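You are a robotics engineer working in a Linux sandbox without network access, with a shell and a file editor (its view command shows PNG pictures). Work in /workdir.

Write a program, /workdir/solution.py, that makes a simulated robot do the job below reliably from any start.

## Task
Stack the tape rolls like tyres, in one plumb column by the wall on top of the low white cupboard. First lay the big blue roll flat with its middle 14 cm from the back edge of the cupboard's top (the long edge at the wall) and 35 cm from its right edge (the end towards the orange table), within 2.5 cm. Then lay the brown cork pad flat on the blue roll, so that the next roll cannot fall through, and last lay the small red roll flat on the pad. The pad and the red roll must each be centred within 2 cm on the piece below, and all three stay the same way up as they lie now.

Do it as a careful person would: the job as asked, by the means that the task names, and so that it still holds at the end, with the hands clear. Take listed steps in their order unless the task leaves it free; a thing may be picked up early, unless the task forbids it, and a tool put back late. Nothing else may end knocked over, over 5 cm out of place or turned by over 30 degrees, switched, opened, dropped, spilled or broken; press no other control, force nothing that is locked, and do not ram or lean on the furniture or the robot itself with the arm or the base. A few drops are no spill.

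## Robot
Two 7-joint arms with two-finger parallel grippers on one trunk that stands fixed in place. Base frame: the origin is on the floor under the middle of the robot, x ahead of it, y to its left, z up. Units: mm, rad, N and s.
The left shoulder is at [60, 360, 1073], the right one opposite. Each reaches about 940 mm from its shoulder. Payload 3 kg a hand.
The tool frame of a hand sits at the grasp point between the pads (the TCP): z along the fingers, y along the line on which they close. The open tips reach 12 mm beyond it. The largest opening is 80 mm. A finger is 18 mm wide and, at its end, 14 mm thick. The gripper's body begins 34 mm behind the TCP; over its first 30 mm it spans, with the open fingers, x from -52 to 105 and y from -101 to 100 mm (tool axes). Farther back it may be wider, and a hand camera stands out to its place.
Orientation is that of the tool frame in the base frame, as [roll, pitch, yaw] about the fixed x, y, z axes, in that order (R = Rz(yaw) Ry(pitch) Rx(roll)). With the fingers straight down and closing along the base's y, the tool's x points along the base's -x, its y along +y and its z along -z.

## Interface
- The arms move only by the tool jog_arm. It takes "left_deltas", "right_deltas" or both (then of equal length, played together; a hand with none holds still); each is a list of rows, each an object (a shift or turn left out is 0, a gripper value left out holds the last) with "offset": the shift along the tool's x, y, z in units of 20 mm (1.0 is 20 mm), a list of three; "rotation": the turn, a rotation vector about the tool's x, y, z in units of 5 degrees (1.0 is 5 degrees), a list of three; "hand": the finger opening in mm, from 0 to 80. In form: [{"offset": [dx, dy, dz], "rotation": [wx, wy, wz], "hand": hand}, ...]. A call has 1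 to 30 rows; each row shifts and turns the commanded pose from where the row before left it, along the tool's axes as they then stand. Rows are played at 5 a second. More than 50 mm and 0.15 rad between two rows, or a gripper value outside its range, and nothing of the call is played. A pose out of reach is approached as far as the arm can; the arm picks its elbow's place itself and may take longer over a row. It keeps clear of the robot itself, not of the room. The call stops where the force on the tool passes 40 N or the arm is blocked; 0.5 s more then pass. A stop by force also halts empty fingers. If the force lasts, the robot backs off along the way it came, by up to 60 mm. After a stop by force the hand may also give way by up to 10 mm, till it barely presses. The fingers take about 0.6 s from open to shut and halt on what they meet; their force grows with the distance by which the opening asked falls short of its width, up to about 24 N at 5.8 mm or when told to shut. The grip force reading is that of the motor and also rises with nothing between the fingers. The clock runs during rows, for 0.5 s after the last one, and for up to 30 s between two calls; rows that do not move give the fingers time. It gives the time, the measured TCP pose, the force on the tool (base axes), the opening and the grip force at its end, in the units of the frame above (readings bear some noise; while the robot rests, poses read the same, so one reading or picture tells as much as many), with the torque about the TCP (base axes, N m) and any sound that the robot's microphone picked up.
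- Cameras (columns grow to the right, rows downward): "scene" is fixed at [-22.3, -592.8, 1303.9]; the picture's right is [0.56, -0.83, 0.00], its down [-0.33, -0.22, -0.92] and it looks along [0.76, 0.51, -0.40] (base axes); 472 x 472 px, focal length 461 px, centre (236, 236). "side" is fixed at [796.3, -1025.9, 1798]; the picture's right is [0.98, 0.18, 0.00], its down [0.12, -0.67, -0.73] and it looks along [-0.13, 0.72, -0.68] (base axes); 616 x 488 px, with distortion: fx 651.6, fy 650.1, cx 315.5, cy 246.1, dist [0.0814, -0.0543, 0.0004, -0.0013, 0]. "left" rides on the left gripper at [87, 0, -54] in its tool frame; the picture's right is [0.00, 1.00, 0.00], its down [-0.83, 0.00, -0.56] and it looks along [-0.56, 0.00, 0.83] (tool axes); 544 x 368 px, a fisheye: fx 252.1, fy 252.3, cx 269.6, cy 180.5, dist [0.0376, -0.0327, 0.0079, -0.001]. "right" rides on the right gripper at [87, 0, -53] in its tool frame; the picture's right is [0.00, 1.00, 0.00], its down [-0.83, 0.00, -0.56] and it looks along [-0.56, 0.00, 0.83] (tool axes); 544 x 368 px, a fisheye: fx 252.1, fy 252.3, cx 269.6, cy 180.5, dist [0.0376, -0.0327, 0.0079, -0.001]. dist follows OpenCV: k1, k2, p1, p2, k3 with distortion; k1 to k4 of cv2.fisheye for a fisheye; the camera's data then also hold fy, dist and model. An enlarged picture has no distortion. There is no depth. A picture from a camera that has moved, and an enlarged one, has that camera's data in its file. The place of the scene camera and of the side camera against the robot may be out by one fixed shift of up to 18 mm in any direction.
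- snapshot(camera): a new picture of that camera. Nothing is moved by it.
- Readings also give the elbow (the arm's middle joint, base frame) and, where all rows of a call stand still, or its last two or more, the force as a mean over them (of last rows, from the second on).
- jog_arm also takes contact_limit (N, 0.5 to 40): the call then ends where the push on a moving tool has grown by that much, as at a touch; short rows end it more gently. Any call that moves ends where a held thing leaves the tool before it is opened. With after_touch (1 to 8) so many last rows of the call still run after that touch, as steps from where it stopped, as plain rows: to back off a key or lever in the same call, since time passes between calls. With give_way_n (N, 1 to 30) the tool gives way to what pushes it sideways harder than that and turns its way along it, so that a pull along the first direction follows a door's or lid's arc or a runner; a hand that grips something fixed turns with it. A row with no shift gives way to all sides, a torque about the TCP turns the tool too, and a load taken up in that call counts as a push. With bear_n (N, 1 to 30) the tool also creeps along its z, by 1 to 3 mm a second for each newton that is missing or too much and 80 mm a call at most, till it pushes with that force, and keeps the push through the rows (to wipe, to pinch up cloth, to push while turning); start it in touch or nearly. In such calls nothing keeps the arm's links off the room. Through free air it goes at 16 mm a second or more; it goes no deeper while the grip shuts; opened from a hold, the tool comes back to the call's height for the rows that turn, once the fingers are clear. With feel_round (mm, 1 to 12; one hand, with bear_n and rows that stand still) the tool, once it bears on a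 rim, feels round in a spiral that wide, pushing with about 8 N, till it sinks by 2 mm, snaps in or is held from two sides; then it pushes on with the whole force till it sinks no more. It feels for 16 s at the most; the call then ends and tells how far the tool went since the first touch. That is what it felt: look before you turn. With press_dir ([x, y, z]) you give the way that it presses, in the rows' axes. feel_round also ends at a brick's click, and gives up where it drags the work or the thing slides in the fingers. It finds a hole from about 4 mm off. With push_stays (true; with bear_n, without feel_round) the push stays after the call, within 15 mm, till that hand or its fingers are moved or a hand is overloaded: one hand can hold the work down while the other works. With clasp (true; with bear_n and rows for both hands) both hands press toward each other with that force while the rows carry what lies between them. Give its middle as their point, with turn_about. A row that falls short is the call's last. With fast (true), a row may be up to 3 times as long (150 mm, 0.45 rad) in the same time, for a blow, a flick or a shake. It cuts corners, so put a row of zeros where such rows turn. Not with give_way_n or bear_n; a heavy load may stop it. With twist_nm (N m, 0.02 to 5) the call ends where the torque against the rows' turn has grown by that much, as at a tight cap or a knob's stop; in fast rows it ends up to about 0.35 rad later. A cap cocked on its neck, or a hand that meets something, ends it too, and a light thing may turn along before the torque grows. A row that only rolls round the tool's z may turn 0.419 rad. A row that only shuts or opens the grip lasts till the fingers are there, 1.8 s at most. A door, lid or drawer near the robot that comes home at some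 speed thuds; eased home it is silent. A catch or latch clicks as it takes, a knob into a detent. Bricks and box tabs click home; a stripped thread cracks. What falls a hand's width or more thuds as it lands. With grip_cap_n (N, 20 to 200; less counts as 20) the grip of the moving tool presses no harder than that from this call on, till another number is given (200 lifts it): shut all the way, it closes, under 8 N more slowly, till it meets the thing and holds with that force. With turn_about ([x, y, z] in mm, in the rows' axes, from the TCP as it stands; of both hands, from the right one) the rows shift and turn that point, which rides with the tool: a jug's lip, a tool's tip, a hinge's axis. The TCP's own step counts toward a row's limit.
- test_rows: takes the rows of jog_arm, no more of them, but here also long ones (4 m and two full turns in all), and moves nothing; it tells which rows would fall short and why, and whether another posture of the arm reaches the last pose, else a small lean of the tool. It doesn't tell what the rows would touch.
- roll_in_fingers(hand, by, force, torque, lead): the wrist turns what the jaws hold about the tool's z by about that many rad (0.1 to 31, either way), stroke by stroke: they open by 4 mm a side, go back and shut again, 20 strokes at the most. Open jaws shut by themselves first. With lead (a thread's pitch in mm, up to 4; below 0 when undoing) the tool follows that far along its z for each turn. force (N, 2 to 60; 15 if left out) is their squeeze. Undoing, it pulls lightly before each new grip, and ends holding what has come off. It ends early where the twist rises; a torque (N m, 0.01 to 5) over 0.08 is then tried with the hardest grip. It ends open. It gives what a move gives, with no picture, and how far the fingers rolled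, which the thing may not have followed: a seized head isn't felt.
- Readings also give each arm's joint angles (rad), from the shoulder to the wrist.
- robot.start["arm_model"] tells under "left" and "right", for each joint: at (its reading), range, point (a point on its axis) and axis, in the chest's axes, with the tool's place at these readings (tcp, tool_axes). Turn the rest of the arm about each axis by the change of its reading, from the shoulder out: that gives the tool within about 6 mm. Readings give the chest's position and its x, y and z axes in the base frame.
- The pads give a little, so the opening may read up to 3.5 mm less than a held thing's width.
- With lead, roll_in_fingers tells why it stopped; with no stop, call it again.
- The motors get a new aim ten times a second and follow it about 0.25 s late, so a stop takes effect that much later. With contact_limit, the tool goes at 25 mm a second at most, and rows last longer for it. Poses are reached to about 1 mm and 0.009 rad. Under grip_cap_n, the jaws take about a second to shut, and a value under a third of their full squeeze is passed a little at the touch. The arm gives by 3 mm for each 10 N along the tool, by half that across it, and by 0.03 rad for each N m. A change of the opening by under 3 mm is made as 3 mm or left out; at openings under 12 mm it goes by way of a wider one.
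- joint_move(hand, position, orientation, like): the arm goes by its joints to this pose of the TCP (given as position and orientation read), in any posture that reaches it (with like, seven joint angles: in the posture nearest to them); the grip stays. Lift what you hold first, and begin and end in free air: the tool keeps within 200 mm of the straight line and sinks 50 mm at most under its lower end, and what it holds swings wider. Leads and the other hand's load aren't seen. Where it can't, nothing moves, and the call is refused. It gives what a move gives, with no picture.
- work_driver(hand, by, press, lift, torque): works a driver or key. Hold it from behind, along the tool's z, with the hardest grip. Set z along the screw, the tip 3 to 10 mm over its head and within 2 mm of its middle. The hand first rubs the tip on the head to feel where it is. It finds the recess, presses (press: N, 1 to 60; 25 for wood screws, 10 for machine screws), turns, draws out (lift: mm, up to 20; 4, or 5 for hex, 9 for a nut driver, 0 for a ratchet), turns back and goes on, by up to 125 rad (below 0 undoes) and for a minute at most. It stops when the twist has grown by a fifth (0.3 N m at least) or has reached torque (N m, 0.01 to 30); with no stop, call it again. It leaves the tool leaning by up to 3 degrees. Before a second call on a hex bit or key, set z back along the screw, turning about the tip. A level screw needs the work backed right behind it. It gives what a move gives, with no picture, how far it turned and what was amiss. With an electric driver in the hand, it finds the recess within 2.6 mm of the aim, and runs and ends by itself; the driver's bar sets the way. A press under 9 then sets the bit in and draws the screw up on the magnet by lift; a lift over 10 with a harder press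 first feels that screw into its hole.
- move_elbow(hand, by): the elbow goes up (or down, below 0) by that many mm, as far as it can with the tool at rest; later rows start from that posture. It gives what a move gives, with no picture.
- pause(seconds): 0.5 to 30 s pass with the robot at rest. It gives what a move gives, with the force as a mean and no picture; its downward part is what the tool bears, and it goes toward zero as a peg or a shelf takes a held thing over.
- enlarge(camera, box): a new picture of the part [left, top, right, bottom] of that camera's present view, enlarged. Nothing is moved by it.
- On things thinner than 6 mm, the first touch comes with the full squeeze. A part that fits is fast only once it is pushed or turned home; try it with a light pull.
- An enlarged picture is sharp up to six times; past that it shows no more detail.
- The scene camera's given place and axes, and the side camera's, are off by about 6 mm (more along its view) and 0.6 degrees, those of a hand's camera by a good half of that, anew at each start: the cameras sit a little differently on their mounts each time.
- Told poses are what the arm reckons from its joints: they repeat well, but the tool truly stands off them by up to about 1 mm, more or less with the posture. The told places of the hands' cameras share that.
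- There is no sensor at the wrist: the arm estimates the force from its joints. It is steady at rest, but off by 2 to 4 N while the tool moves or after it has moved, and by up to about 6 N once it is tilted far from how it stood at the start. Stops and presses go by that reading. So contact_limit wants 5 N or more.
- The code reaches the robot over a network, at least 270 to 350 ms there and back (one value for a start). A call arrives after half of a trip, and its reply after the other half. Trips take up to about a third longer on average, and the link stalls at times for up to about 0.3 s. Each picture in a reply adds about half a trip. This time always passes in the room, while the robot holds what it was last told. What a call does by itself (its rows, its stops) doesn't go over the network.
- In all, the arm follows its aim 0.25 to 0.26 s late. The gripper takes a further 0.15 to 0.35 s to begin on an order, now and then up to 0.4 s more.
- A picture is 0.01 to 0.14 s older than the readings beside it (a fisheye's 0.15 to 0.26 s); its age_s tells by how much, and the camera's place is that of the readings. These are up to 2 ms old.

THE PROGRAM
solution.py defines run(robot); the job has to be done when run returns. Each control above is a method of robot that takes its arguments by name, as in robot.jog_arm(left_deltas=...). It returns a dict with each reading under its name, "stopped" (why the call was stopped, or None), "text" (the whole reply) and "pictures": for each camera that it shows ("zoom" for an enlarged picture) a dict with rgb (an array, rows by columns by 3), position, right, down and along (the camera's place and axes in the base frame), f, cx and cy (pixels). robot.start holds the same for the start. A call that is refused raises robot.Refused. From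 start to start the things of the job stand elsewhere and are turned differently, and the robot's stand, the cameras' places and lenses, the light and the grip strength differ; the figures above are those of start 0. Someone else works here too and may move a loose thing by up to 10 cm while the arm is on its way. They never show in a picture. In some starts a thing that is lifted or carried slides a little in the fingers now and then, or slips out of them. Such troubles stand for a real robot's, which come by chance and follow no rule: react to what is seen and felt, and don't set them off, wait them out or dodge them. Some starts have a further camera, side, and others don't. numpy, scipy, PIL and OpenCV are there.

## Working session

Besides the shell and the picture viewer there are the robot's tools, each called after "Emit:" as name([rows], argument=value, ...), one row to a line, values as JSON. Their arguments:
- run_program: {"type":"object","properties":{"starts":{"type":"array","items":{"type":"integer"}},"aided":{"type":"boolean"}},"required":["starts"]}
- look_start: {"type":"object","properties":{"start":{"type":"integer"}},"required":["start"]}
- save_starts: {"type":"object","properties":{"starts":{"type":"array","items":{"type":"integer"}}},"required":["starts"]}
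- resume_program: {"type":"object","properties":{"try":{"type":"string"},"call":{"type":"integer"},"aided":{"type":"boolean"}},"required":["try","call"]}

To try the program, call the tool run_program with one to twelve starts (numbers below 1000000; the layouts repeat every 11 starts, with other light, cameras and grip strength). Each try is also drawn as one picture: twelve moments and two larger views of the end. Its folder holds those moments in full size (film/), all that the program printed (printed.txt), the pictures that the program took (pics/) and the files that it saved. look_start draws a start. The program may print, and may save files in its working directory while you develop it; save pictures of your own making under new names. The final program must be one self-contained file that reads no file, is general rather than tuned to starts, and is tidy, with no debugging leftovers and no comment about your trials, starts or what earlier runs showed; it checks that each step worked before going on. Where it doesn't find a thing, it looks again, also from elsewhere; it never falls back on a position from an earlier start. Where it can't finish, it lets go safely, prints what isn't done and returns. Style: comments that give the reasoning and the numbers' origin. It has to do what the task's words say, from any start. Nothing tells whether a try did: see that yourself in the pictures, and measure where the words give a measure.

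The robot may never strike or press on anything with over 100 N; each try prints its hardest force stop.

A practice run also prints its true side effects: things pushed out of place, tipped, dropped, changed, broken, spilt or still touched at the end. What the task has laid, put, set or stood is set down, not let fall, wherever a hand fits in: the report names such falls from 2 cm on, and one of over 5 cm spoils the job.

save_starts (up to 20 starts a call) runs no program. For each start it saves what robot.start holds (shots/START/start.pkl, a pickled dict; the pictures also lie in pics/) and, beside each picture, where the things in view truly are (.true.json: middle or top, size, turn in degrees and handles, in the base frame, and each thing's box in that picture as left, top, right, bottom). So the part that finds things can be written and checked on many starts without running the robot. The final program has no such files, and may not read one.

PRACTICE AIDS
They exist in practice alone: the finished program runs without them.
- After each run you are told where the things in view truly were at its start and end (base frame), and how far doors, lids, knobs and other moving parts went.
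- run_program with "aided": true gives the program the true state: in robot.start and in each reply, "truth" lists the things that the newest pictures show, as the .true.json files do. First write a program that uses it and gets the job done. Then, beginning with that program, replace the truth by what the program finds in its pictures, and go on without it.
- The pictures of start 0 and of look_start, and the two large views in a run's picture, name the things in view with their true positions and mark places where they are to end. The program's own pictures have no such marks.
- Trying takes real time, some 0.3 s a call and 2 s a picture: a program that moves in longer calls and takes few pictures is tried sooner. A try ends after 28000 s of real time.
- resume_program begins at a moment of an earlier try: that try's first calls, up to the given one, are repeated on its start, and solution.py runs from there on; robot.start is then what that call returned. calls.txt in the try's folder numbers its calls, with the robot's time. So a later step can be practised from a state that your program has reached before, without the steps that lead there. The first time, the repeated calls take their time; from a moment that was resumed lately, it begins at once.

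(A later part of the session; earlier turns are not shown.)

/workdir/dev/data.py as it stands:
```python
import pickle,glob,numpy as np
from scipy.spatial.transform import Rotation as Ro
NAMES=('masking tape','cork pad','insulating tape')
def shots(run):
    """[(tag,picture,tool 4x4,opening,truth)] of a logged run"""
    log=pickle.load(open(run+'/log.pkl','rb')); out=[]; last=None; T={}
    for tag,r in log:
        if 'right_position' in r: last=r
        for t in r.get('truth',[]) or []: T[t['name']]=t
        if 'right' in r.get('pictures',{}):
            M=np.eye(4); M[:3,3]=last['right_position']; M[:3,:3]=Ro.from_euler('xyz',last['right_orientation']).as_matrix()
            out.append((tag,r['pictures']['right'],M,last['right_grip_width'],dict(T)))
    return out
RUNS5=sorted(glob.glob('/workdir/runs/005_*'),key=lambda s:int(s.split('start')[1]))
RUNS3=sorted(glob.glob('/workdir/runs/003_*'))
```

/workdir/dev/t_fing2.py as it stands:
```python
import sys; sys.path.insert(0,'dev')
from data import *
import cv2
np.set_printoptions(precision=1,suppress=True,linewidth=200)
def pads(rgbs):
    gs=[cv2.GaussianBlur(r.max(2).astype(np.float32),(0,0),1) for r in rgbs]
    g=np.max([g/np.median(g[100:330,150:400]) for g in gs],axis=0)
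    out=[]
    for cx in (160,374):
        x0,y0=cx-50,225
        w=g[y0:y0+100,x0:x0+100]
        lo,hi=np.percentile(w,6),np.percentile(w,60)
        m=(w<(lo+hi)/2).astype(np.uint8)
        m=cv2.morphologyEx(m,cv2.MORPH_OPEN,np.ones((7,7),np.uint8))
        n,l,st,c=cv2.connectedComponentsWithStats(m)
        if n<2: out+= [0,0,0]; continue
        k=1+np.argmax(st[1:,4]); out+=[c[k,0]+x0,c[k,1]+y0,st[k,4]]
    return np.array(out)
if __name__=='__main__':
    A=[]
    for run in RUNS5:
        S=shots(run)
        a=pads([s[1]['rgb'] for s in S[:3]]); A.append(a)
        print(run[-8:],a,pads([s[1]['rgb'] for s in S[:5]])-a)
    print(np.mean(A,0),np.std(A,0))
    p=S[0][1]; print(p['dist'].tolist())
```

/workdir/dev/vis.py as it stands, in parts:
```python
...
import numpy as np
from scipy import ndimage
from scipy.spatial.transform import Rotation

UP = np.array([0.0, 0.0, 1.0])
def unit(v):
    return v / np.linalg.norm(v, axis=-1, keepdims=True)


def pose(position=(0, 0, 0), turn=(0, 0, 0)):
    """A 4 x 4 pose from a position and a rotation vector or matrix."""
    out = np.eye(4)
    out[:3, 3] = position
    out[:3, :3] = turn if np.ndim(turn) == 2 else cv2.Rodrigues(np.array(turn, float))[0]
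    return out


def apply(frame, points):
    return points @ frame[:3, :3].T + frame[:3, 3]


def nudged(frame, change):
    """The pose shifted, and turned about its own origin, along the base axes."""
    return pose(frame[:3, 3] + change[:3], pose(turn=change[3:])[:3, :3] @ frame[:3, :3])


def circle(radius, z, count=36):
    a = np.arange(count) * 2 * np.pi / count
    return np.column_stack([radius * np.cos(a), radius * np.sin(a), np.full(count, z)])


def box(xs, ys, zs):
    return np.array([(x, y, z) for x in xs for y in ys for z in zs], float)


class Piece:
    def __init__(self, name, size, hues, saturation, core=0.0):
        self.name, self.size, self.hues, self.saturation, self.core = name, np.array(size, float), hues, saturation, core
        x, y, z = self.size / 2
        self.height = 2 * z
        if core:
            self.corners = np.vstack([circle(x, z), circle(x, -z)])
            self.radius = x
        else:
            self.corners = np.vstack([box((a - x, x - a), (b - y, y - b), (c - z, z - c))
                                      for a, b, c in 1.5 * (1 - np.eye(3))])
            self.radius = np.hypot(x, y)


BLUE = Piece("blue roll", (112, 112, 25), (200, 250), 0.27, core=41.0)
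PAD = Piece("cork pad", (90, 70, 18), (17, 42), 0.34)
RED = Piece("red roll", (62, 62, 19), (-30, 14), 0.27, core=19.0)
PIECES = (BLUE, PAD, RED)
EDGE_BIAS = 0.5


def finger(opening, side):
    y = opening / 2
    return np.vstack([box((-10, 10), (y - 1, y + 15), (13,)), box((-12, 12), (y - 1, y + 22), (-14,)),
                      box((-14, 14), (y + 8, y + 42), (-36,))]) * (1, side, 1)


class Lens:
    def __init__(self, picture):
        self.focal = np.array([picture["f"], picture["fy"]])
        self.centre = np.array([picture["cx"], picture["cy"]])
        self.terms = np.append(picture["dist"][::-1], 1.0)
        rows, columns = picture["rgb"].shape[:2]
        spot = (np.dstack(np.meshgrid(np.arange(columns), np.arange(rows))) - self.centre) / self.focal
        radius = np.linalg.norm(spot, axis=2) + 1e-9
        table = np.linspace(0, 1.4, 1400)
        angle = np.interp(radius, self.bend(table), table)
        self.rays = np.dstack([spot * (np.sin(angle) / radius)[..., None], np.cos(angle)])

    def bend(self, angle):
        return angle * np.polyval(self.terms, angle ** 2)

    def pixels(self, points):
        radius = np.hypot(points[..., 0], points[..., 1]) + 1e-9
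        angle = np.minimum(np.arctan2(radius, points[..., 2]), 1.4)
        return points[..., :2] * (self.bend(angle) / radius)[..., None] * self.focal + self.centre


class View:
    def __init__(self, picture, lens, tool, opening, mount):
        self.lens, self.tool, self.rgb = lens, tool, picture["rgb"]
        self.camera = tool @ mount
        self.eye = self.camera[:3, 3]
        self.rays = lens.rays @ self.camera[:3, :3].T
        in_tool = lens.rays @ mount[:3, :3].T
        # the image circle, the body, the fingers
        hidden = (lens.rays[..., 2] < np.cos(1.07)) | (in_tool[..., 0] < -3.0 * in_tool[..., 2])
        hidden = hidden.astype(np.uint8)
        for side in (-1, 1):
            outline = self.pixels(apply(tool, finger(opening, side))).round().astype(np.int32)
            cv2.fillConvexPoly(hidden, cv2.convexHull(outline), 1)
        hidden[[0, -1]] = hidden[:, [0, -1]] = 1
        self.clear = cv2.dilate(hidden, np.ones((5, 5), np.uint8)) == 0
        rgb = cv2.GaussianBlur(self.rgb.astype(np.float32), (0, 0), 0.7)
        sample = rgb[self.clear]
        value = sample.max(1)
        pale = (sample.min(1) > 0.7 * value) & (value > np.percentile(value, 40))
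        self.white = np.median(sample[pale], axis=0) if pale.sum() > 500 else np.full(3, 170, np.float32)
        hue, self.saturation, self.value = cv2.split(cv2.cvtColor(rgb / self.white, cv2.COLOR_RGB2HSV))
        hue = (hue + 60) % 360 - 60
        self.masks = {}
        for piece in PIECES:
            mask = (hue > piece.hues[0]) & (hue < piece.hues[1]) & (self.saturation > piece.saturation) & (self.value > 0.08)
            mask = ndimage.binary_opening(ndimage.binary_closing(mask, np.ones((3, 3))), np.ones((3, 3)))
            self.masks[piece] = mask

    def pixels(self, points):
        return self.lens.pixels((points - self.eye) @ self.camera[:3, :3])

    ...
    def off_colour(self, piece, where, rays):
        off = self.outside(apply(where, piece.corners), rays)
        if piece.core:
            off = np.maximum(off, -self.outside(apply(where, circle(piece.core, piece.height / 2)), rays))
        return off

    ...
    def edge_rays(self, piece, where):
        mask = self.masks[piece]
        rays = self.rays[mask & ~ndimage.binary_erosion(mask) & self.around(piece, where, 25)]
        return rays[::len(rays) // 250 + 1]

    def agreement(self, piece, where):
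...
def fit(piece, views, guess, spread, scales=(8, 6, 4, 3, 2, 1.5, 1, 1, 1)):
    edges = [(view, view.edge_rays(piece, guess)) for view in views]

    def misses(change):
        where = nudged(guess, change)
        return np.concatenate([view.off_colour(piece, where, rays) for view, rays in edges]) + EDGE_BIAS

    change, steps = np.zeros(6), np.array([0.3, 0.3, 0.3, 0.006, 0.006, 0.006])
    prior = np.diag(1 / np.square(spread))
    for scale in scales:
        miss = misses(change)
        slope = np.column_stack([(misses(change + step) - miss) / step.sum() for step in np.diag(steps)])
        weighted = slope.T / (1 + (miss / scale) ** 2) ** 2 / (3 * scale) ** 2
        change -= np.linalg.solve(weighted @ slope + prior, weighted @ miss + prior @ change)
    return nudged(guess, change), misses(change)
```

View /workdir/dev/m.png

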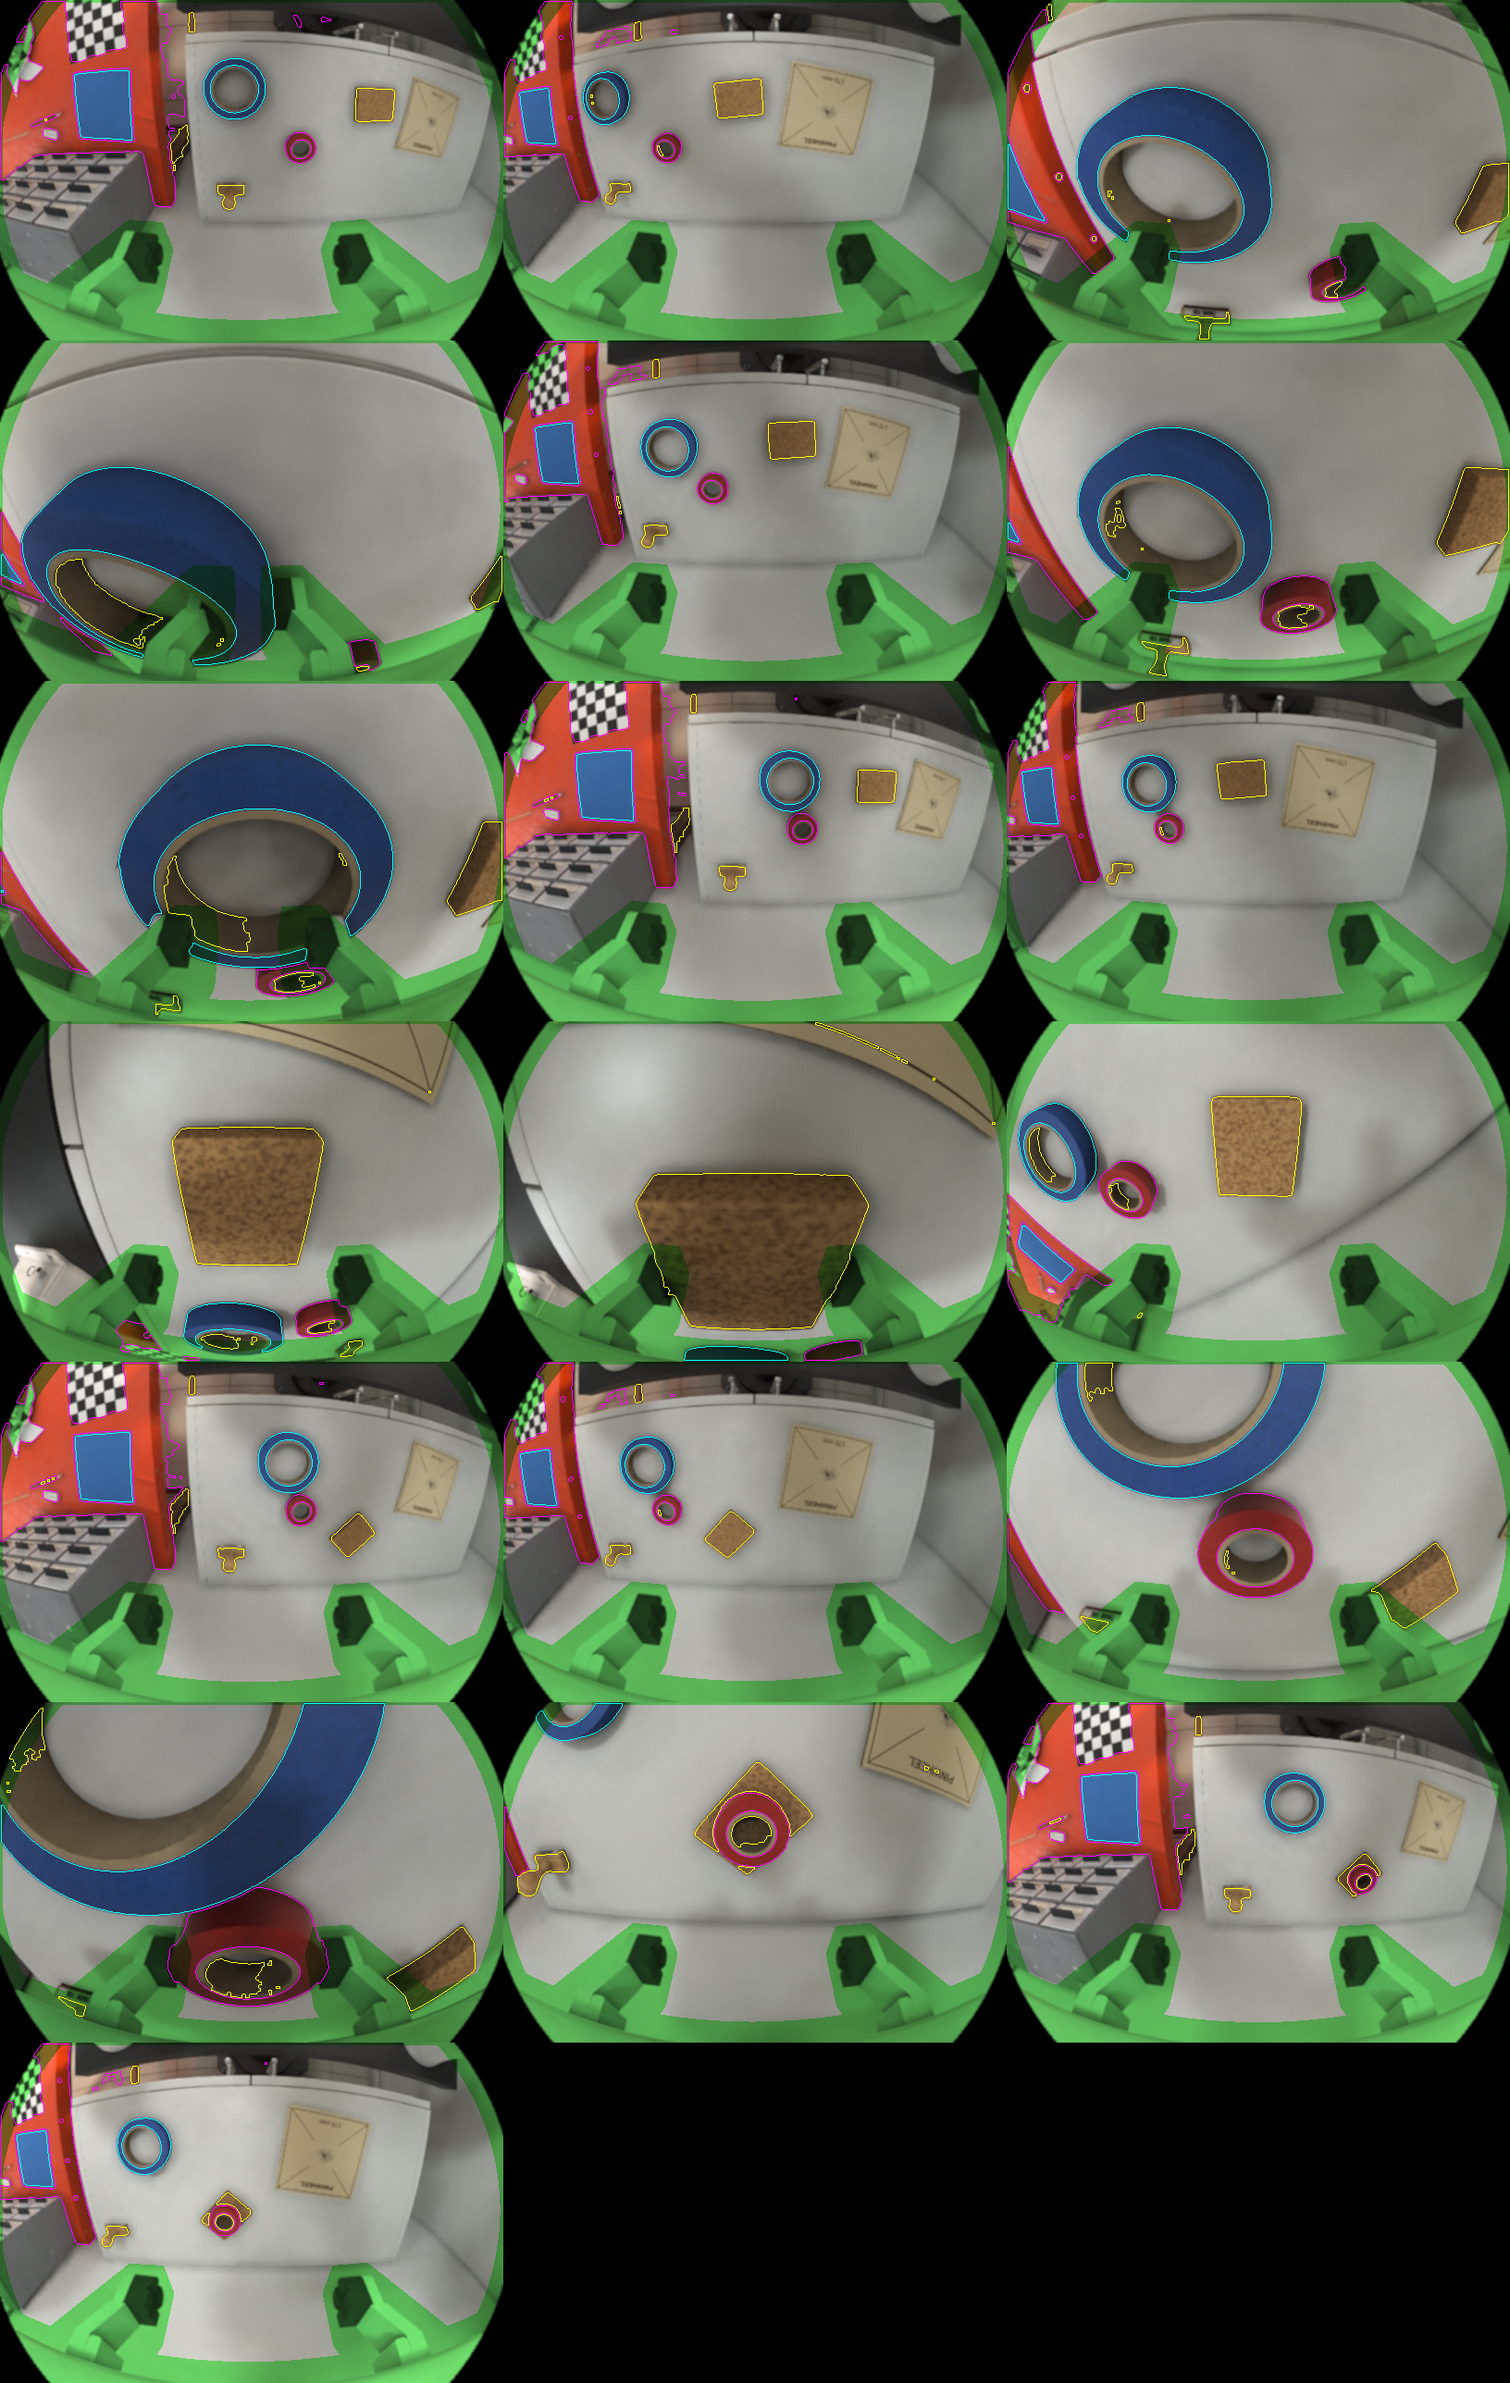

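```bash
cd /workdir && cat > dev/t_mount.py <<'EOF'
import sys; sys.path.insert(0,'dev')
from data import *
from vis import *
import vis
from t_fing2 import pads
from scipy.optimize import least_squares
np.set_printoptions(precision=2,suppress=True,linewidth=220)
def tpose(t,pc):
    c=np.array(t['centre'],float); c[2]=800+pc.height/2 if abs(c[2]-800-pc.height/2)<1.1 else c[2]
    return pose(c,(0,0,np.radians(t['yaw'])))
out=[]
for run in RUNS5:
    S=shots(run); lens=Lens(S[0][1])
    p,M=S[0][1],S[0][2]
    told=np.mean([np.linalg.inv(M)@pose(p['position'],np.column_stack([p['right'],p['down'],p['along']])) for _,p,M,_,_ in S],0)
    obs=[]
    for tag,p,M,w,T in S[1:]:
        v=View(p,lens,M,w,told)
        for n,pc in zip(NAMES,PIECES):
            if tag.startswith('close') and n not in tag: continue
            W=tpose(T[n],pc)
            if T[n]['tilt']: continue
            r=v.edge_rays(pc,W)
            if len(r)<30: continue
            d=v.off_colour(pc,W,r); r=r[np.abs(d)<14]
            obs.append((v,pc,W,r@v.camera[:3,:3],tag))
    def res(x):
        mount=nudged(told,x[:6]*[1,1,1,.01,.01,.01]); o=[]
        BLUE.core=41+x[9]; RED.core=19+x[10]
        for v,pc,W,r,tag in obs:
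            v.camera=v.tool@mount; v.eye=v.camera[:3,3]
            o.append(v.off_colour(pc,W,r@v.camera[:3,:3].T)+x[6+PIECES.index(pc)])
        return np.concatenate(o)
    s=least_squares(res,np.zeros(11),loss='soft_l1',f_scale=0.7,diff_step=None,x_scale=1.0,jac=lambda x:np.column_stack([(res(x+d)-res(x-d))/0.1 for d in np.eye(11)*0.05]))
    f=pads([s_[1]['rgb'] for s_ in S[:3]])
    print(run[-7:],s.x[:3],np.degrees(s.x[3:6]*.01),'bias',s.x[6:9],'core',s.x[9:],'mad',np.median(np.abs(s.fun)).round(2),'sep',(f[3]-f[0]).round(1))
    out.append((told,nudged(told,s.x[:6]*[1,1,1,.01,.01,.01]),f))
pickle.dump(out,open('dev/mounts.pkl','wb'))
print(told)
EOF
time python dev/t_mount.py
```

```text
_start5 [-0.05 -0.42  3.03] [-0.07  0.3   0.25] bias [0.64 1.37 0.62] core [0.51 1.05] mad 0.32 sep 217.6
start22 [ 0.02  0.59 -4.05] [ 0.01 -0.39 -0.37] bias [0.7  0.96 0.46] core [-0.02  1.13] mad 0.34 sep 205.7
start23 [-2.41  1.84  1.07] [-0.06 -0.17  0.02] bias [0.71 1.5  0.59] core [0.33 1.04] mad 0.33 sep 219.3
start24 [-3.19  1.06 -1.6 ] [-0.49 -0.15 -0.09] bias [0.68 1.55 0.63] core [ 0.01 -0.1 ] mad 0.34 sep 214.2
start25 [ 0.05 -0.66 -3.54] [-0.04  0.24 -0.06] bias [0.53 1.56 0.66] core [0.35 0.78] mad 0.36 sep 208.5
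start26 [ 4.04 -0.97 -1.92] [-0.13  0.06  0.13] bias [0.76 1.36 0.51] core [0.04 0.96] mad 0.34 sep 206.8
start27 [-0.95  3.94  0.82] [ 0.05 -0.2  -0.01] bias [0.58 1.26 0.49] core [0.98 1.22] mad 0.32 sep 216.2
start28 [ 2.66  3.81 -3.23] [-0.12 -0.5   0.04] bias [0.76 1.38 0.43] core [0.17 1.19] mad 0.35 sep 206.4
start29 [5.95 1.39 1.3 ] [-0.23 -0.33 -0.03] bias [0.65 1.45 0.51] core [0.57 1.13] mad 0.36 sep 206.6
start30 [ 7.09 -2.73 -7.41] [-0.39  0.22 -0.06] bias [0.52 1.37 0.47] core [0.7  1.16] mad 0.32 sep 199.1
start31 [-0.64 -0.03  2.77] [-0.16 -0.07  0.29] bias [0.5  1.5  0.45] core [0.44 1.31] mad 0.44 sep 219.0
start32 [-0.76 -1.91 -0.06] [0.09 0.21 0.34] bias [0.57 1.3  0.51] core [0.49 1.01] mad 0.33 sep 213.1
[[ -0.    -0.83  -0.56  86.94]
 [  1.    -0.    -0.    -0.88]
 [ -0.    -0.56   0.83 -53.58]
 [  0.     0.     0.     1.  ]]
real	0m10.807s
user	0m17.355s
sys	0m0.160s
```

```bash
cd /workdir && cat > dev/t_mount2.py <<'EOF'
import sys; sys.path.insert(0,'dev')
from data import *
from vis import *
from scipy.optimize import least_squares
np.set_printoptions(precision=2,suppress=True,linewidth=220)
O=pickle.load(open('dev/mounts.pkl','rb')); S=shots(RUNS5[0]); lens=Lens(S[0][1])
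for t,m,f in O: print(t[:3,3],t[:3,2])
for _,p,M,_,_ in S: print((np.linalg.inv(M)@pose(p['position'],np.column_stack([p['right'],p['down'],p['along']])))[:3,2:].T.ravel()*[1000,1000,1000,1,1,1])
def px(m,P): return lens.pixels((P-m[:3,3])@m[:3,:3]).ravel()
def res(x):
    P=x.reshape(2,3)
    return np.concatenate([px(m,P)-f[[0,1,3,4]] for t,m,f in O]+[[(P[0,1]+P[1,1])/0.5,(P[0,0]-P[1,0])/.1,(P[0,2]-P[1,2])/.1]])
s=least_squares(res,[0,-45,0,0,45,0.]); print(s.x,s.fun[:-3].reshape(-1,4))
P=s.x.reshape(2,3)
for t,m,f in O:
    r=least_squares(lambda x:np.r_[(px(nudged(t,x),P)-f[[0,1,3,4]])/0.5,x[:3]/3.0,x[3:]/0.004],np.zeros(6),x_scale=[1,1,1,.01,.01,.01])
    e=nudged(t,r.x); d=e@np.linalg.inv(m)
    print('cal err',e[:3,3]-m[:3,3],np.degrees(Rotation.from_matrix(d[:3,:3]).as_rotvec()),'at tcp',d[:3,3],'at 60',apply(d,np.array([0,0,60.]))-[0,0,60],'at 400',apply(d,np.array([-100,0,400.]))-[-100,0,400])
EOF
python dev/t_mount2.py
```

```text
[ 86.46  -0.99 -53.85] [-0.56  0.    0.83]
[ 87.5   0.2 -53.3] [-0.56 -0.    0.83]
[ 85.53  -0.27 -53.77] [-0.56  0.    0.83]
[ 87.42  -0.4  -53.51] [-0.56  0.    0.83]
[ 86.09   0.62 -53.59] [-0.56  0.    0.83]
[ 85.58   0.47 -53.62] [-0.56  0.    0.83]
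[ 86.46   0.78 -53.65] [-0.56  0.    0.83]
[ 85.81   0.09 -53.71] [-0.56  0.    0.83]
[ 86.24  -0.62 -53.62] [-0.56  0.    0.83]
[ 86.17  -0.18 -51.65] [-0.56 -0.    0.83]
[ 85.73  -0.54 -53.69] [-0.56 -0.    0.83]
[ 86.94  -0.88 -53.58] [-0.56 -0.    0.83]
[-562.7     0.23  826.6    86.1    -1.03  -53.7 ]
[-559.99    1.47  828.48   86.11   -1.06  -54.02]
[-562.2     0.05  827.04   86.29   -1.22  -53.87]
[-562.19   -0.18  826.94   85.91   -1.05  -54.02]
[-561.74   -2.96  827.3    85.96   -0.98  -53.72]
[-564.72    2.54  825.29   87.67   -0.4   -53.76]
[-564.02    0.04  825.78   87.25   -0.95  -53.83]
[-563.69    1.47  826.01   86.37   -1.22  -53.84]
[ -1.63 -45.68   4.07  -1.63  45.62   4.08] [[-0.28 -1.16 -0.97 -0.72]
 [-0.38 -0.12  1.08  0.06]
 [ 0.27  0.82  0.01  0.59]
 [ 0.55 -1.17  0.74 -0.83]
 [-0.92  0.33  0.04  0.62]
 [-1.12 -1.05 -1.12 -0.11]
 [ 0.47  1.24 -0.63  1.5 ]
 [ 0.73 -1.34  0.58 -2.02]
 [-0.39  0.92 -0.04  1.33]
 [ 1.32  1.07  0.58  1.06]
 [ 0.67 -0.4   0.15 -0.74]
 [-0.69  0.17 -0.15  0.1 ]]
cal err [ 0.23 -0.65  0.91] [-0.06 -0.27 -0.16] at tcp [-0.01 -0.36  0.51] at 60 [-0.28 -0.3   0.51] at 400 [-1.86  0.33  0.04]
cal err [ 0.26  0.79 -0.99] [0.05 0.35 0.3 ] at tcp [ 0.61  0.28 -0.46] at 60 [ 0.98  0.23 -0.46] at 400 [ 3.05 -0.58  0.14]
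cal err [-0.44  0.04 -0.39] [ 0.04  0.16 -0.04] at tcp [-0.29  0.06 -0.16] at 60 [-0.13  0.01 -0.16] at 400 [ 0.8  -0.18  0.11]
cal err [0.27 0.99 0.09] [0.24 0.12 0.23] at tcp [0.39 0.43 0.25] at 60 [0.51 0.17 0.25] at 400 [ 1.2  -1.66  0.45]
cal err [ 0.55 -0.05 -0.04] [ 0.02 -0.27  0.08] at tcp [ 0.28 -0.18 -0.44] at 60 [-0.   -0.2  -0.44] at 400 [-1.59 -0.44 -0.91]
cal err [ 0.15 -0.6   0.33] [-0.04 -0.05  0.  ] at tcp [ 0.1  -0.57  0.25] at 60 [ 0.05 -0.52  0.25] at 400 [-0.26 -0.29  0.16]
cal err [-1.03 -0.21 -0.41] [-0.08  0.19 -0.02] at tcp [-0.86 -0.1  -0.12] at 60 [-0.66 -0.02 -0.12] at 400 [0.47 0.51 0.21]
cal err [-0.14  0.27 -0.08] [ 0.1   0.48 -0.09] at tcp [0.34 0.31 0.66] at 60 [0.84 0.2  0.66] at 400 [ 3.69 -0.24  1.48]
cal err [-0.6   0.15 -1.05] [0.08 0.36 0.09] at tcp [-0.27 -0.07 -0.47] at 60 [ 0.11 -0.16 -0.47] at 400 [ 2.24 -0.8   0.15]
cal err [-0.58  1.15  0.39] [ 0.25 -0.24  0.18] at tcp [-0.84  0.6   0.01] at 60 [-1.09  0.34  0.01] at 400 [-2.53 -1.45 -0.42]
cal err [-0.13 -0.14  0.17] [ 0.05  0.1  -0.22] at tcp [-0.04  0.14  0.31] at 60 [0.06 0.08 0.31] at 400 [0.63 0.15 0.48]
cal err [ 0.38 -0.84  0.13] [-0.1  -0.21 -0.29] at tcp [ 0.2  -0.32 -0.19] at 60 [-0.02 -0.21 -0.19] at 400 [-1.26  0.91 -0.56]
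```

```bash
cd /workdir && python - <<'EOF'
import re
s=open('dev/vis.py').read()
a=s.index('class Piece:'); b=s.index('def finger(')
s=s[:a]+'''class Piece:
    def __init__(self, name, size, hues, saturation, edge_bias, core=0.0):
        self.name, self.hues, self.saturation, self.edge_bias, self.core = name, hues, saturation, edge_bias, core
        self.half = x, y, z = np.array(size) / 2
        self.height = 2 * z
        if core:
            self.corners = np.vstack([circle(x, z), circle(x, -z)])
            self.radius = x
        else:
            self.corners = np.vstack([box((a - x, x - a), (b - y, y - b), (c - z, z - c))
                                      for a, b, c in 1.5 * (1 - np.eye(3))])
            self.radius = np.hypot(x, y)


BLUE = Piece("blue roll", (112, 112, 25), (200, 250), 0.27, 0.6, core=41.4)
PAD = Piece("cork pad", (90, 70, 18), (17, 42), 0.34, 1.4)
RED = Piece("red roll", (62, 62, 19), (-30, 14), 0.27, 0.5, core=20.1)
PIECES = (BLUE, PAD, RED)
PAD_MARKS = np.array([(-1.6, -45.65, 4.1), (-1.6, 45.65, 4.1)])


'''+s[b:]
s=s.replace("for view, rays in edges]) + EDGE_BIAS","for view, rays in edges]) + piece.edge_bias")
a=s.index('class Lens:'); b=s.index('        self.eye = ')
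s=s[:a]+'''def told_place(picture):
    return pose(picture["position"], np.column_stack([picture["right"], picture["down"], picture["along"]]))


class Camera:
    def __init__(self, picture, tool):
        self.told_mount = self.mount = np.linalg.inv(tool) @ told_place(picture)
        self.focal = np.array([picture["f"], picture["fy"]])
        self.centre = np.array([picture["cx"], picture["cy"]])
        self.terms = np.append(picture["dist"][::-1], 1.0)
        rows, columns = picture["rgb"].shape[:2]
        spot = (np.dstack(np.meshgrid(np.arange(columns), np.arange(rows))) - self.centre) / self.focal
        radius = np.linalg.norm(spot, axis=2) + 1e-9
        table = np.linspace(0, 1.4, 1400)
        angle = np.interp(radius, self.bend(table), table)
        self.rays = np.dstack([spot * (np.sin(angle) / radius)[..., None], np.cos(angle)])

    def bend(self, angle):
        return angle * np.polyval(self.terms, angle ** 2)

    def pixels(self, place, points):
        points = (points - place[:3, 3]) @ place[:3, :3]
        radius = np.hypot(points[..., 0], points[..., 1]) + 1e-9
        angle = np.minimum(np.arctan2(radius, points[..., 2]), 1.4)
        return points[..., :2] * (self.bend(angle) / radius)[..., None] * self.focal + self.centre

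    def calibrate(self, pictures):
        greys = [cv2.GaussianBlur(picture["rgb"].max(2).astype(np.float32), (0, 0), 1) for picture in pictures]
        lightest = np.max([grey / np.median(grey[100:330, 150:400]) for grey in greys], axis=0)
        marks, areas = [], []
        for x, y in self.pixels(self.told_mount, PAD_MARKS).astype(int) - 50:
            window = lightest[y:y + 100, x:x + 100]
            dark = ndimage.binary_opening(window < np.percentile(window, (6, 60)).mean(), np.ones((7, 7)))
            _, _, stats, middles = cv2.connectedComponentsWithStats(dark.astype(np.uint8))
            if len(stats) < 2:
                return False
            largest = 1 + np.argmax(stats[1:, 4])
            marks.append(middles[largest] + (x, y))
            areas.append(stats[largest, 4])
        if min(areas) < 1100 or max(areas) > 1.08 * min(areas):
            return False
        spread = np.repeat((3.0, 0.004), 3)

        def misses(change):
            seen = self.pixels(nudged(self.told_mount, change * spread), PAD_MARKS)
            return np.append((seen - marks) / 0.5, change)

        self.mount = nudged(self.told_mount, least_squares(misses, np.zeros(6)).x * spread)
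        return True


class View:
    def __init__(self, lens, picture, opening):
        self.lens, self.rgb, mount = lens, picture["rgb"], lens.mount
        self.tool = tool = told_place(picture) @ np.linalg.inv(lens.told_mount)
        self.camera = tool @ mount
'''+s[b:]
s=s.replace("return self.lens.pixels((points - self.eye) @ self.camera[:3, :3])","return self.lens.pixels(self.camera, points)")
s=s.replace("from scipy import ndimage\n","from scipy import ndimage\nfrom scipy.optimize import least_squares\n")
s=s.replace("    return nudged(guess, change), misses(change)","    return nudged(guess, change)")
s+='''

LYING = (50, 50, 30, 1e-4, 1e-4, 1.0)
LEANING = (50, 50, 30, 0.4, 0.4, 1.0)


def tilt(frame):
    return np.arccos(np.clip(frame[2, 2], -1, 1))


def guesses(piece, view, level):
    """A rough pose for each patch of the piece's colour that is about its size."""
    labels, count = ndimage.label(view.masks[piece] & view.clear)
    for label in range(1, count + 1):
        rays = view.rays[labels == label]
        if len(rays) < 60 or rays[:, 2].max() > -0.2:
            continue
        rays = rays[::len(rays) // 400 + 1]
        z = level
        if z is None:
            half_angle = np.arccos((rays @ rays.T).min()) / 2
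            z = view.eye[2] + unit(rays.mean(0))[2] * piece.radius / np.sin(half_angle)
        spots = view.eye + rays * ((z - view.eye[2]) / rays[:, 2:])
        middle, (length, width), degrees = cv2.minAreaRect(spots[:, :2].astype(np.float32))
        if 1.0 < max(length, width) / piece.half[0] < 3.6:
            yield pose((*middle, z), np.radians(degrees + 90 * (width > length)) * UP)


def match(piece, views, where):
    hits, misses = np.sum([view.agreement(piece, where) for view in views], axis=0)
    return hits / (hits + misses + 10)


def locate(piece, views, level, hints=()):
    best, best_match = None, 0
    tried = []
    for guess in [*hints, *(guess for view in views for guess in guesses(piece, view, level))]:
        if best_match > 0.9 and np.linalg.norm(guess[:2, 3] - best[:2, 3]) < 20:
            continue
        where = fit(piece, views, guess, LYING)
        m = match(piece, views, where)
        tried.append(m)
        if m > best_match:
            best, best_match = where, m
    return best, best_match, tried
'''
open('dev/vis.py','w').write(s)
EOF
cat > dev/t_loc.py <<'EOF'
import sys,time; sys.path.insert(0,'dev')
from data import *
from vis import *
np.set_printoptions(precision=1,suppress=True,linewidth=220,sign=' ')
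def err(pc,W,t):
    if W is None: return 'none'
    e=W[:3,3]-t['centre']; e[2]-=(pc.height/2)%1
    y=(np.degrees(np.arctan2(W[1,0],W[0,0]))-t['yaw']+90)%180-90
    return f"{e}"+(f" y{y:.0f}" if pc is PAD else '')+f" t{np.degrees(tilt(W)):.1f}"
for run in RUNS5:
    S=shots(run); cam=Camera(S[0][1],S[0][2]); ok=cam.calibrate([s[1] for s in S[:3]])
    t0=time.time()
    V=[View(cam,s[1],s[3]) for s in S]
    t1=time.time()
    B,m,tr=locate(BLUE,V[1:3],None)
    print(run[-7:],ok,'first',err(BLUE,B,S[2][4][NAMES[0]]),np.array(tr)*100)
    level=B[2,3]-12.5
    for n,pc in zip(NAMES,PIECES):
        W,m,tr=locate(pc,V[3:5],level+pc.height/2)
        W6=fit(pc,V[3:5],W,LEANING)
        line=f'    {n[:4]} {err(pc,W,S[4][4][n])} {np.array(tr)*100} 6dof t{np.degrees(tilt(W6)):.1f}'
        for k,s in enumerate(S):
            if s[0]=='close '+n:
                C,m,tr=locate(pc,V[k:k+1],level+pc.height/2)
                line+=f' | close {err(pc,C,s[4][n])} {np.array(tr)*100}'
                if C is not None: line+=' 6dof '+err(pc,fit(pc,V[k:k+1],C,LEANING),s[4][n])
        print(line)
print(t1-t0,time.time()-t1)
EOF
time python dev/t_loc.py
```

```text
_start5 True first [ 0.3  0.3  0.5] t0.0 [ 25.   98.2  26.4]
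    mask [ 1.1  0.2 -0.3] t0.0 [ 42.5  98.6  47.9] 6dof t0.6 | close [-0.3 -1.1 -0.1] t0.0 [ 99.4] 6dof [-0.3 -1.1 -0. ] t0.2
    cork [ 1.3 -0.4 -0.8] y-0 t0.0 [ 98.9  41.8  17.3  39.2] 6dof t0.9 | close [-0.4 -0.7 -0.3] y-0 t0.0 [ 99.2] 6dof [-0.4 -0.7 -0.3] y-0 t0.6
    insu [ 0.7  0.3 -0.5] t0.0 [ 96.4] 6dof t1.0 | close [ 0.4 -0.4 -0.3] t0.0 [ 99.3] 6dof [ 0.7 -0.4 -0.7] t1.1
start22 True first [-2.8 -2.2 -3.1] t0.0 [ 37.4  97.6  25. ]
    mask [-2.4 -0.8  0.8] t0.0 [ 98.8  41.2  48.4] 6dof t3.2 | close [-0.8  1.1 -0.3] t0.0 [ 99.6] 6dof [-0.7  0.8 -0. ] t0.8
    cork [-2.4 -0.9  1.9] y0 t0.0 [ 10.8  99.   43.9  25.6  40.2] 6dof t1.3 | close [-0.9  0.8  1.1] y0 t0.0 [ 99.7  48.4] 6dof [-0.9  0.9  1.2] y-0 t0.9
    insu [-1.9 -1.4  0.5] t0.0 [ 97.] 6dof t1.7 | close [-0.7  0.4 -0.2] t0.0 [ 99.4] 6dof [-0.5  0.4 -0.4] t0.8
start23 True first [-0.8  0.7 -0.4] t0.0 [ 98.3  25.   29.1]
    mask [-0.2 -0.8 -1.9] t0.0 [ 98.7  41.9  47.2] 6dof t2.6 | close [ 0.1 -1.4 -0.7] t0.0 [ 99.7] 6dof [ 0.2 -1.5 -0.6] t0.3
    cork [ 0.5  0.5 -2.6] y-0 t0.0 [ 98.9  44.2  58.8  41.1] 6dof t0.6 | close [ 1.6  0.3 -0.5] y0 t0.0 [ 99.8] 6dof [ 1.6  0.3 -0.6] y0 t0.3
    insu [ 1.  -0.3 -2.8] t0.0 [ 97.] 6dof t2.2 | close [ 0.2  0.2  0. ] t0.0 [ 99.2] 6dof [ 0.4  0.2 -0.2] t0.8
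start24 True first [-1.8 -1.6  0. ] t0.0 [ 98.1  24.5  25.1]
    mask [-0.8 -0.6  0.3] t0.0 [ 98.7  42.3  47.7] 6dof t0.5 | close [-2.4  0.8 -0.8] t0.0 [ 99.7] 6dof [-2.3  0.7 -0.7] t0.3
    cork [-0.6 -1.1 -2.3] y0 t0.0 [  9.2  99.   41.1  56.8  14.1  38.9] 6dof t1.0 | close [-0.4 -0.1 -1.6] y-0 t0.0 [ 99.8  12.3] 6dof [-0.4 -0.1 -1.5] y-0 t0.5
    insu [-0.8 -1.6 -0.9] t0.0 [ 96.9] 6dof t0.9 | close [ -6.8 -17.7  -1.2] t0.0 [ 99.1] 6dof [ -6.7 -17.7  -1.3] t0.2
start25 True first [ 1.6 -0.3 -0.7] t0.0 [ 25.1  98.2  27.5]
    mask [ 1.8 -1.1 -2.1] t0.0 [ 41.2  98.6  47.2] 6dof t2.7 | close [ 1.1  0.8  0.3] t0.0 [ 99.7] 6dof [ 1.1  0.8  0.3] t0.1
    cork [ 1.7 -0.6 -0.7] y-0 t0.0 [ 98.8  40.6  52.6  21.3  38.2] 6dof t1.7 | close [ 1.2  0.1 -0.1] y0 t0.0 [ 99.8] 6dof [ 1.2  0.1 -0.1] y0 t0.3
    insu [ 1.8 -0.3 -0.9] t0.0 [ 97.2] 6dof t1.9 | close [ 0.7 -0.  -0.4] t0.0 [ 98.9  38.6] 6dof [ 1.1 -0.  -0.8] t1.0
start26 True first [ 0.5 -0.2 -0.6] t0.0 [ 25.6  98.2  22.7]
    mask [ 0.4 -0.4  0.5] t0.0 [ 98.7  40.5  47. ] 6dof t1.1 | close [ 1.4  0.4 -0.2] t0.0 [ 99.7] 6dof [ 1.4  0.4 -0.3] t0.0
    cork [ 0.7 -0.8 -0.8] y-1 t0.0 [ 99.   40.7  34.1  19.9  36.3] 6dof t0.8 | close [-0.8  2.1 -0.5] y-1 t0.0 [ 97.7  20.8  24.3] 6dof [-0.8  2.1 -0.6] y-1 t0.7
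    insu [ 0.7 -0.3 -1.4] t0.0 [ 97.] 6dof t1.6 | close [-0.7  0.3 -0.3] t0.0 [ 99.1] 6dof [-0.3  0.3 -0.7] t1.0
start27 True first [-0.3 -0.3 -0.7] t0.0 [ 26.2  98.1  24.8]
    mask [ 0.1 -0.2 -0.6] t0.0 [ 41.4  98.6  47.7] 6dof t0.5 | close [ 0.   1.   0.8] t0.0 [ 99.5] 6dof [ 0.1  0.9  1. ] t0.5
    cork [ 0.   0.7 -0.2] y-0 t0.0 [ 23.3  99.    4.8  43.6  14.8  48.8  47.2  41.4] 6dof t0.7 | close [ 0.9  1.4  0.2] y-0 t0.0 [ 98.8  13. ] 6dof [ 0.9  1.4  0.2] y-0 t0.1
    insu [ 0.5  1.  -0.4] t0.0 [ 96.5] 6dof t1.6 | close [ 0.5  0.4  0.8] t0.0 [ 99.2] 6dof [ 0.6  0.4  0.6] t0.6
start28 True first [-3.2 -0.6 -2.2] t0.0 [ 24.6  98.3  26.2]
    mask [-2.3 -0.5 -1.4] t0.0 [ 98.7  42.4  48. ] 6dof t0.4 | close [ 0.8 -0.8 -1.4] t0.0 [ 99.5] 6dof [ 1.  -0.9 -1.2] t0.7
    cork [-2.7 -0.6 -1.7] y-0 t0.0 [ 11.   99.   43.5  24.6  38.1] 6dof t3.0 | close [-0.   1.  -1.5] y-0 t0.0 [ 99.8  32.4] 6dof [-0.   1.  -1.3] y-0 t0.7
    insu [-2.7 -0.5 -0.1] t0.0 [ 14.6  96.8] 6dof t4.3 | close [-0.3  0.1 -1.2] t0.0 [ 37.3  99.4] 6dof [-0.3  0.1 -1.2] t0.1
start29 True first [-2.3 -0.6 -0.5] t0.0 [ 32.4  98.3  34.5]
    mask [-1.5 -1.1 -0.3] t0.0 [ 40.9  98.7  48.5] 6dof t0.1 | close [ 0.8 -1.3 -0.4] t0.0 [ 99.6] 6dof [ 0.8 -1.6 -0.2] t0.5
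    cork [-1.5 -1.   0.4] y0 t0.0 [ 98.8  41.9  62.5  39.5] 6dof t0.8 | close [ 1.5 -0.1 -0.3] y-0 t0.0 [ 99.8] 6dof [ 1.5 -0.1 -0.3] y-0 t0.4
    insu [-1.2 -0.2 -0.7] t0.0 [  4.7  25.1  96.6] 6dof t1.3 | close [ 0.1 -0.1 -0.2] t0.0 [ 98.8] 6dof [ 0.2 -0.1 -0.3] t0.3
start30 True first [ 2.  -1.8 -0.4] t0.0 [ 98.3  26.6  27.2]
    mask [ 1.8 -1.   0.5] t0.0 [ 98.7  41.2  47.4] 6dof t1.0 | close [ 0.   1.2 -0.1] t0.0 [ 99.7] 6dof [-0.   1.1 -0. ] t0.4
    cork [ 2.  -1.6  0.9] y-0 t0.0 [ 98.7  41.9  44.2  62.2  38.7] 6dof t1.2 | close [ 0.2 -0.9  0.7] y-0 t0.0 [ 93.6  43.5  41. ] 6dof [ 0.2 -0.9  0.6] y-0 t0.3
    insu [ 1.8 -1.3 -0.3] t0.0 [ 97.2] 6dof t1.4 | close [ 0.7  0.6  0.4] t0.0 [ 24.4  99.3] 6dof [ 1.1  0.7 -0. ] t1.1
start31 True first [ 1.2 -0.6 -3.2] t0.0 [ 25.7  97.9  28.6]
    mask [ 1.2 -0.4 -1.8] t0.0 [ 42.2  98.6  47.9] 6dof t1.8 | close [-0.1 -4.1 -0.4] t0.0 [ 99.4] 6dof [-0.1 -4.6 -0. ] t0.4
    cork [-0.1  0.1 -0.2] y0 t0.0 [  9.1  98.9  40.   14.2  37.7] 6dof t1.7 | close [ 0.8 -1.7  0.1] y0 t0.0 [ 99.8] 6dof [ 0.8 -1.7  0.1] y0 t0.2
    insu [-0.3 -0.2  1. ] t0.0 [ 97.2] 6dof t2.4 | close [ 0.6 -0.8  0. ] t0.0 [ 98.9] 6dof [ 0.9 -0.8 -0.3] t0.7
start32 True first [ 1.2  1.1 -0.1] t0.0 [ 26.2  98.3  35.3]
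    mask [ 1.4  0.7 -0.3] t0.0 [ 41.9  98.7  47. ] 6dof t0.9 | close [-1.7 -1.   0.2] t0.0 [ 99.6] 6dof [-1.7 -1.   0.1] t0.3
    cork [ 1.5  0.3 -0.5] y-0 t0.0 [ 99.1   4.9  41.8  68.7  40. ] 6dof t1.4 | close [ 0.4 -2.2 -0.2] y-0 t0.0 [ 99.8  35.6] 6dof [ 0.4 -2.2 -0.3] y-0 t0.3
    insu [ 1.2  0.3  0.7] t0.0 [ 19.   97.2] 6dof t2.7 | close [ 0.1 -0.4  0.2] t0.0 [ 99.3] 6dof [ 0.5 -0.4 -0.2] t0.9
0.27956318855285645 0.514491081237793
real	0m10.663s
user	0m13.937s
sys	0m0.139s
```

```bash
cd /workdir && cat > dev/t_rect.py <<'EOF'
import sys,time; sys.path.insert(0,'dev')
from data import *
from vis import *
ims=[]
for run in [RUNS5[i] for i in (0,1,3,4,9,11)]:
    S=shots(run); cam=Camera(S[0][1],S[0][2]); ok=cam.calibrate([s[1] for s in S[:3]])
    row=[]; top=S[4][4]['cupboard top']['top']
    for k in (1,2,3,4):
        v=View(cam,S[k][1],S[k][3])
        X,Y=np.meshgrid(np.arange(top[0]+300,top[0]-260,-2.),np.arange(top[1]+500,top[1]-500,-2.),indexing='ij')
        uv=v.pixels(np.dstack([X,Y,0*X+800])).astype(np.float32)
        g=np.log(v.value+0.02)
        r=cv2.remap(g,uv[...,0],uv[...,1],cv2.INTER_LINEAR)
        d=r-cv2.GaussianBlur(r,(0,0),6)
        row.append(np.clip(128+d*1200,0,255).astype(np.uint8))
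    ims.append(np.hstack(row))
cv2.imwrite('dev/m.png',np.vstack(ims))
EOF
python dev/t_rect.py
```

```text
(no output)
```

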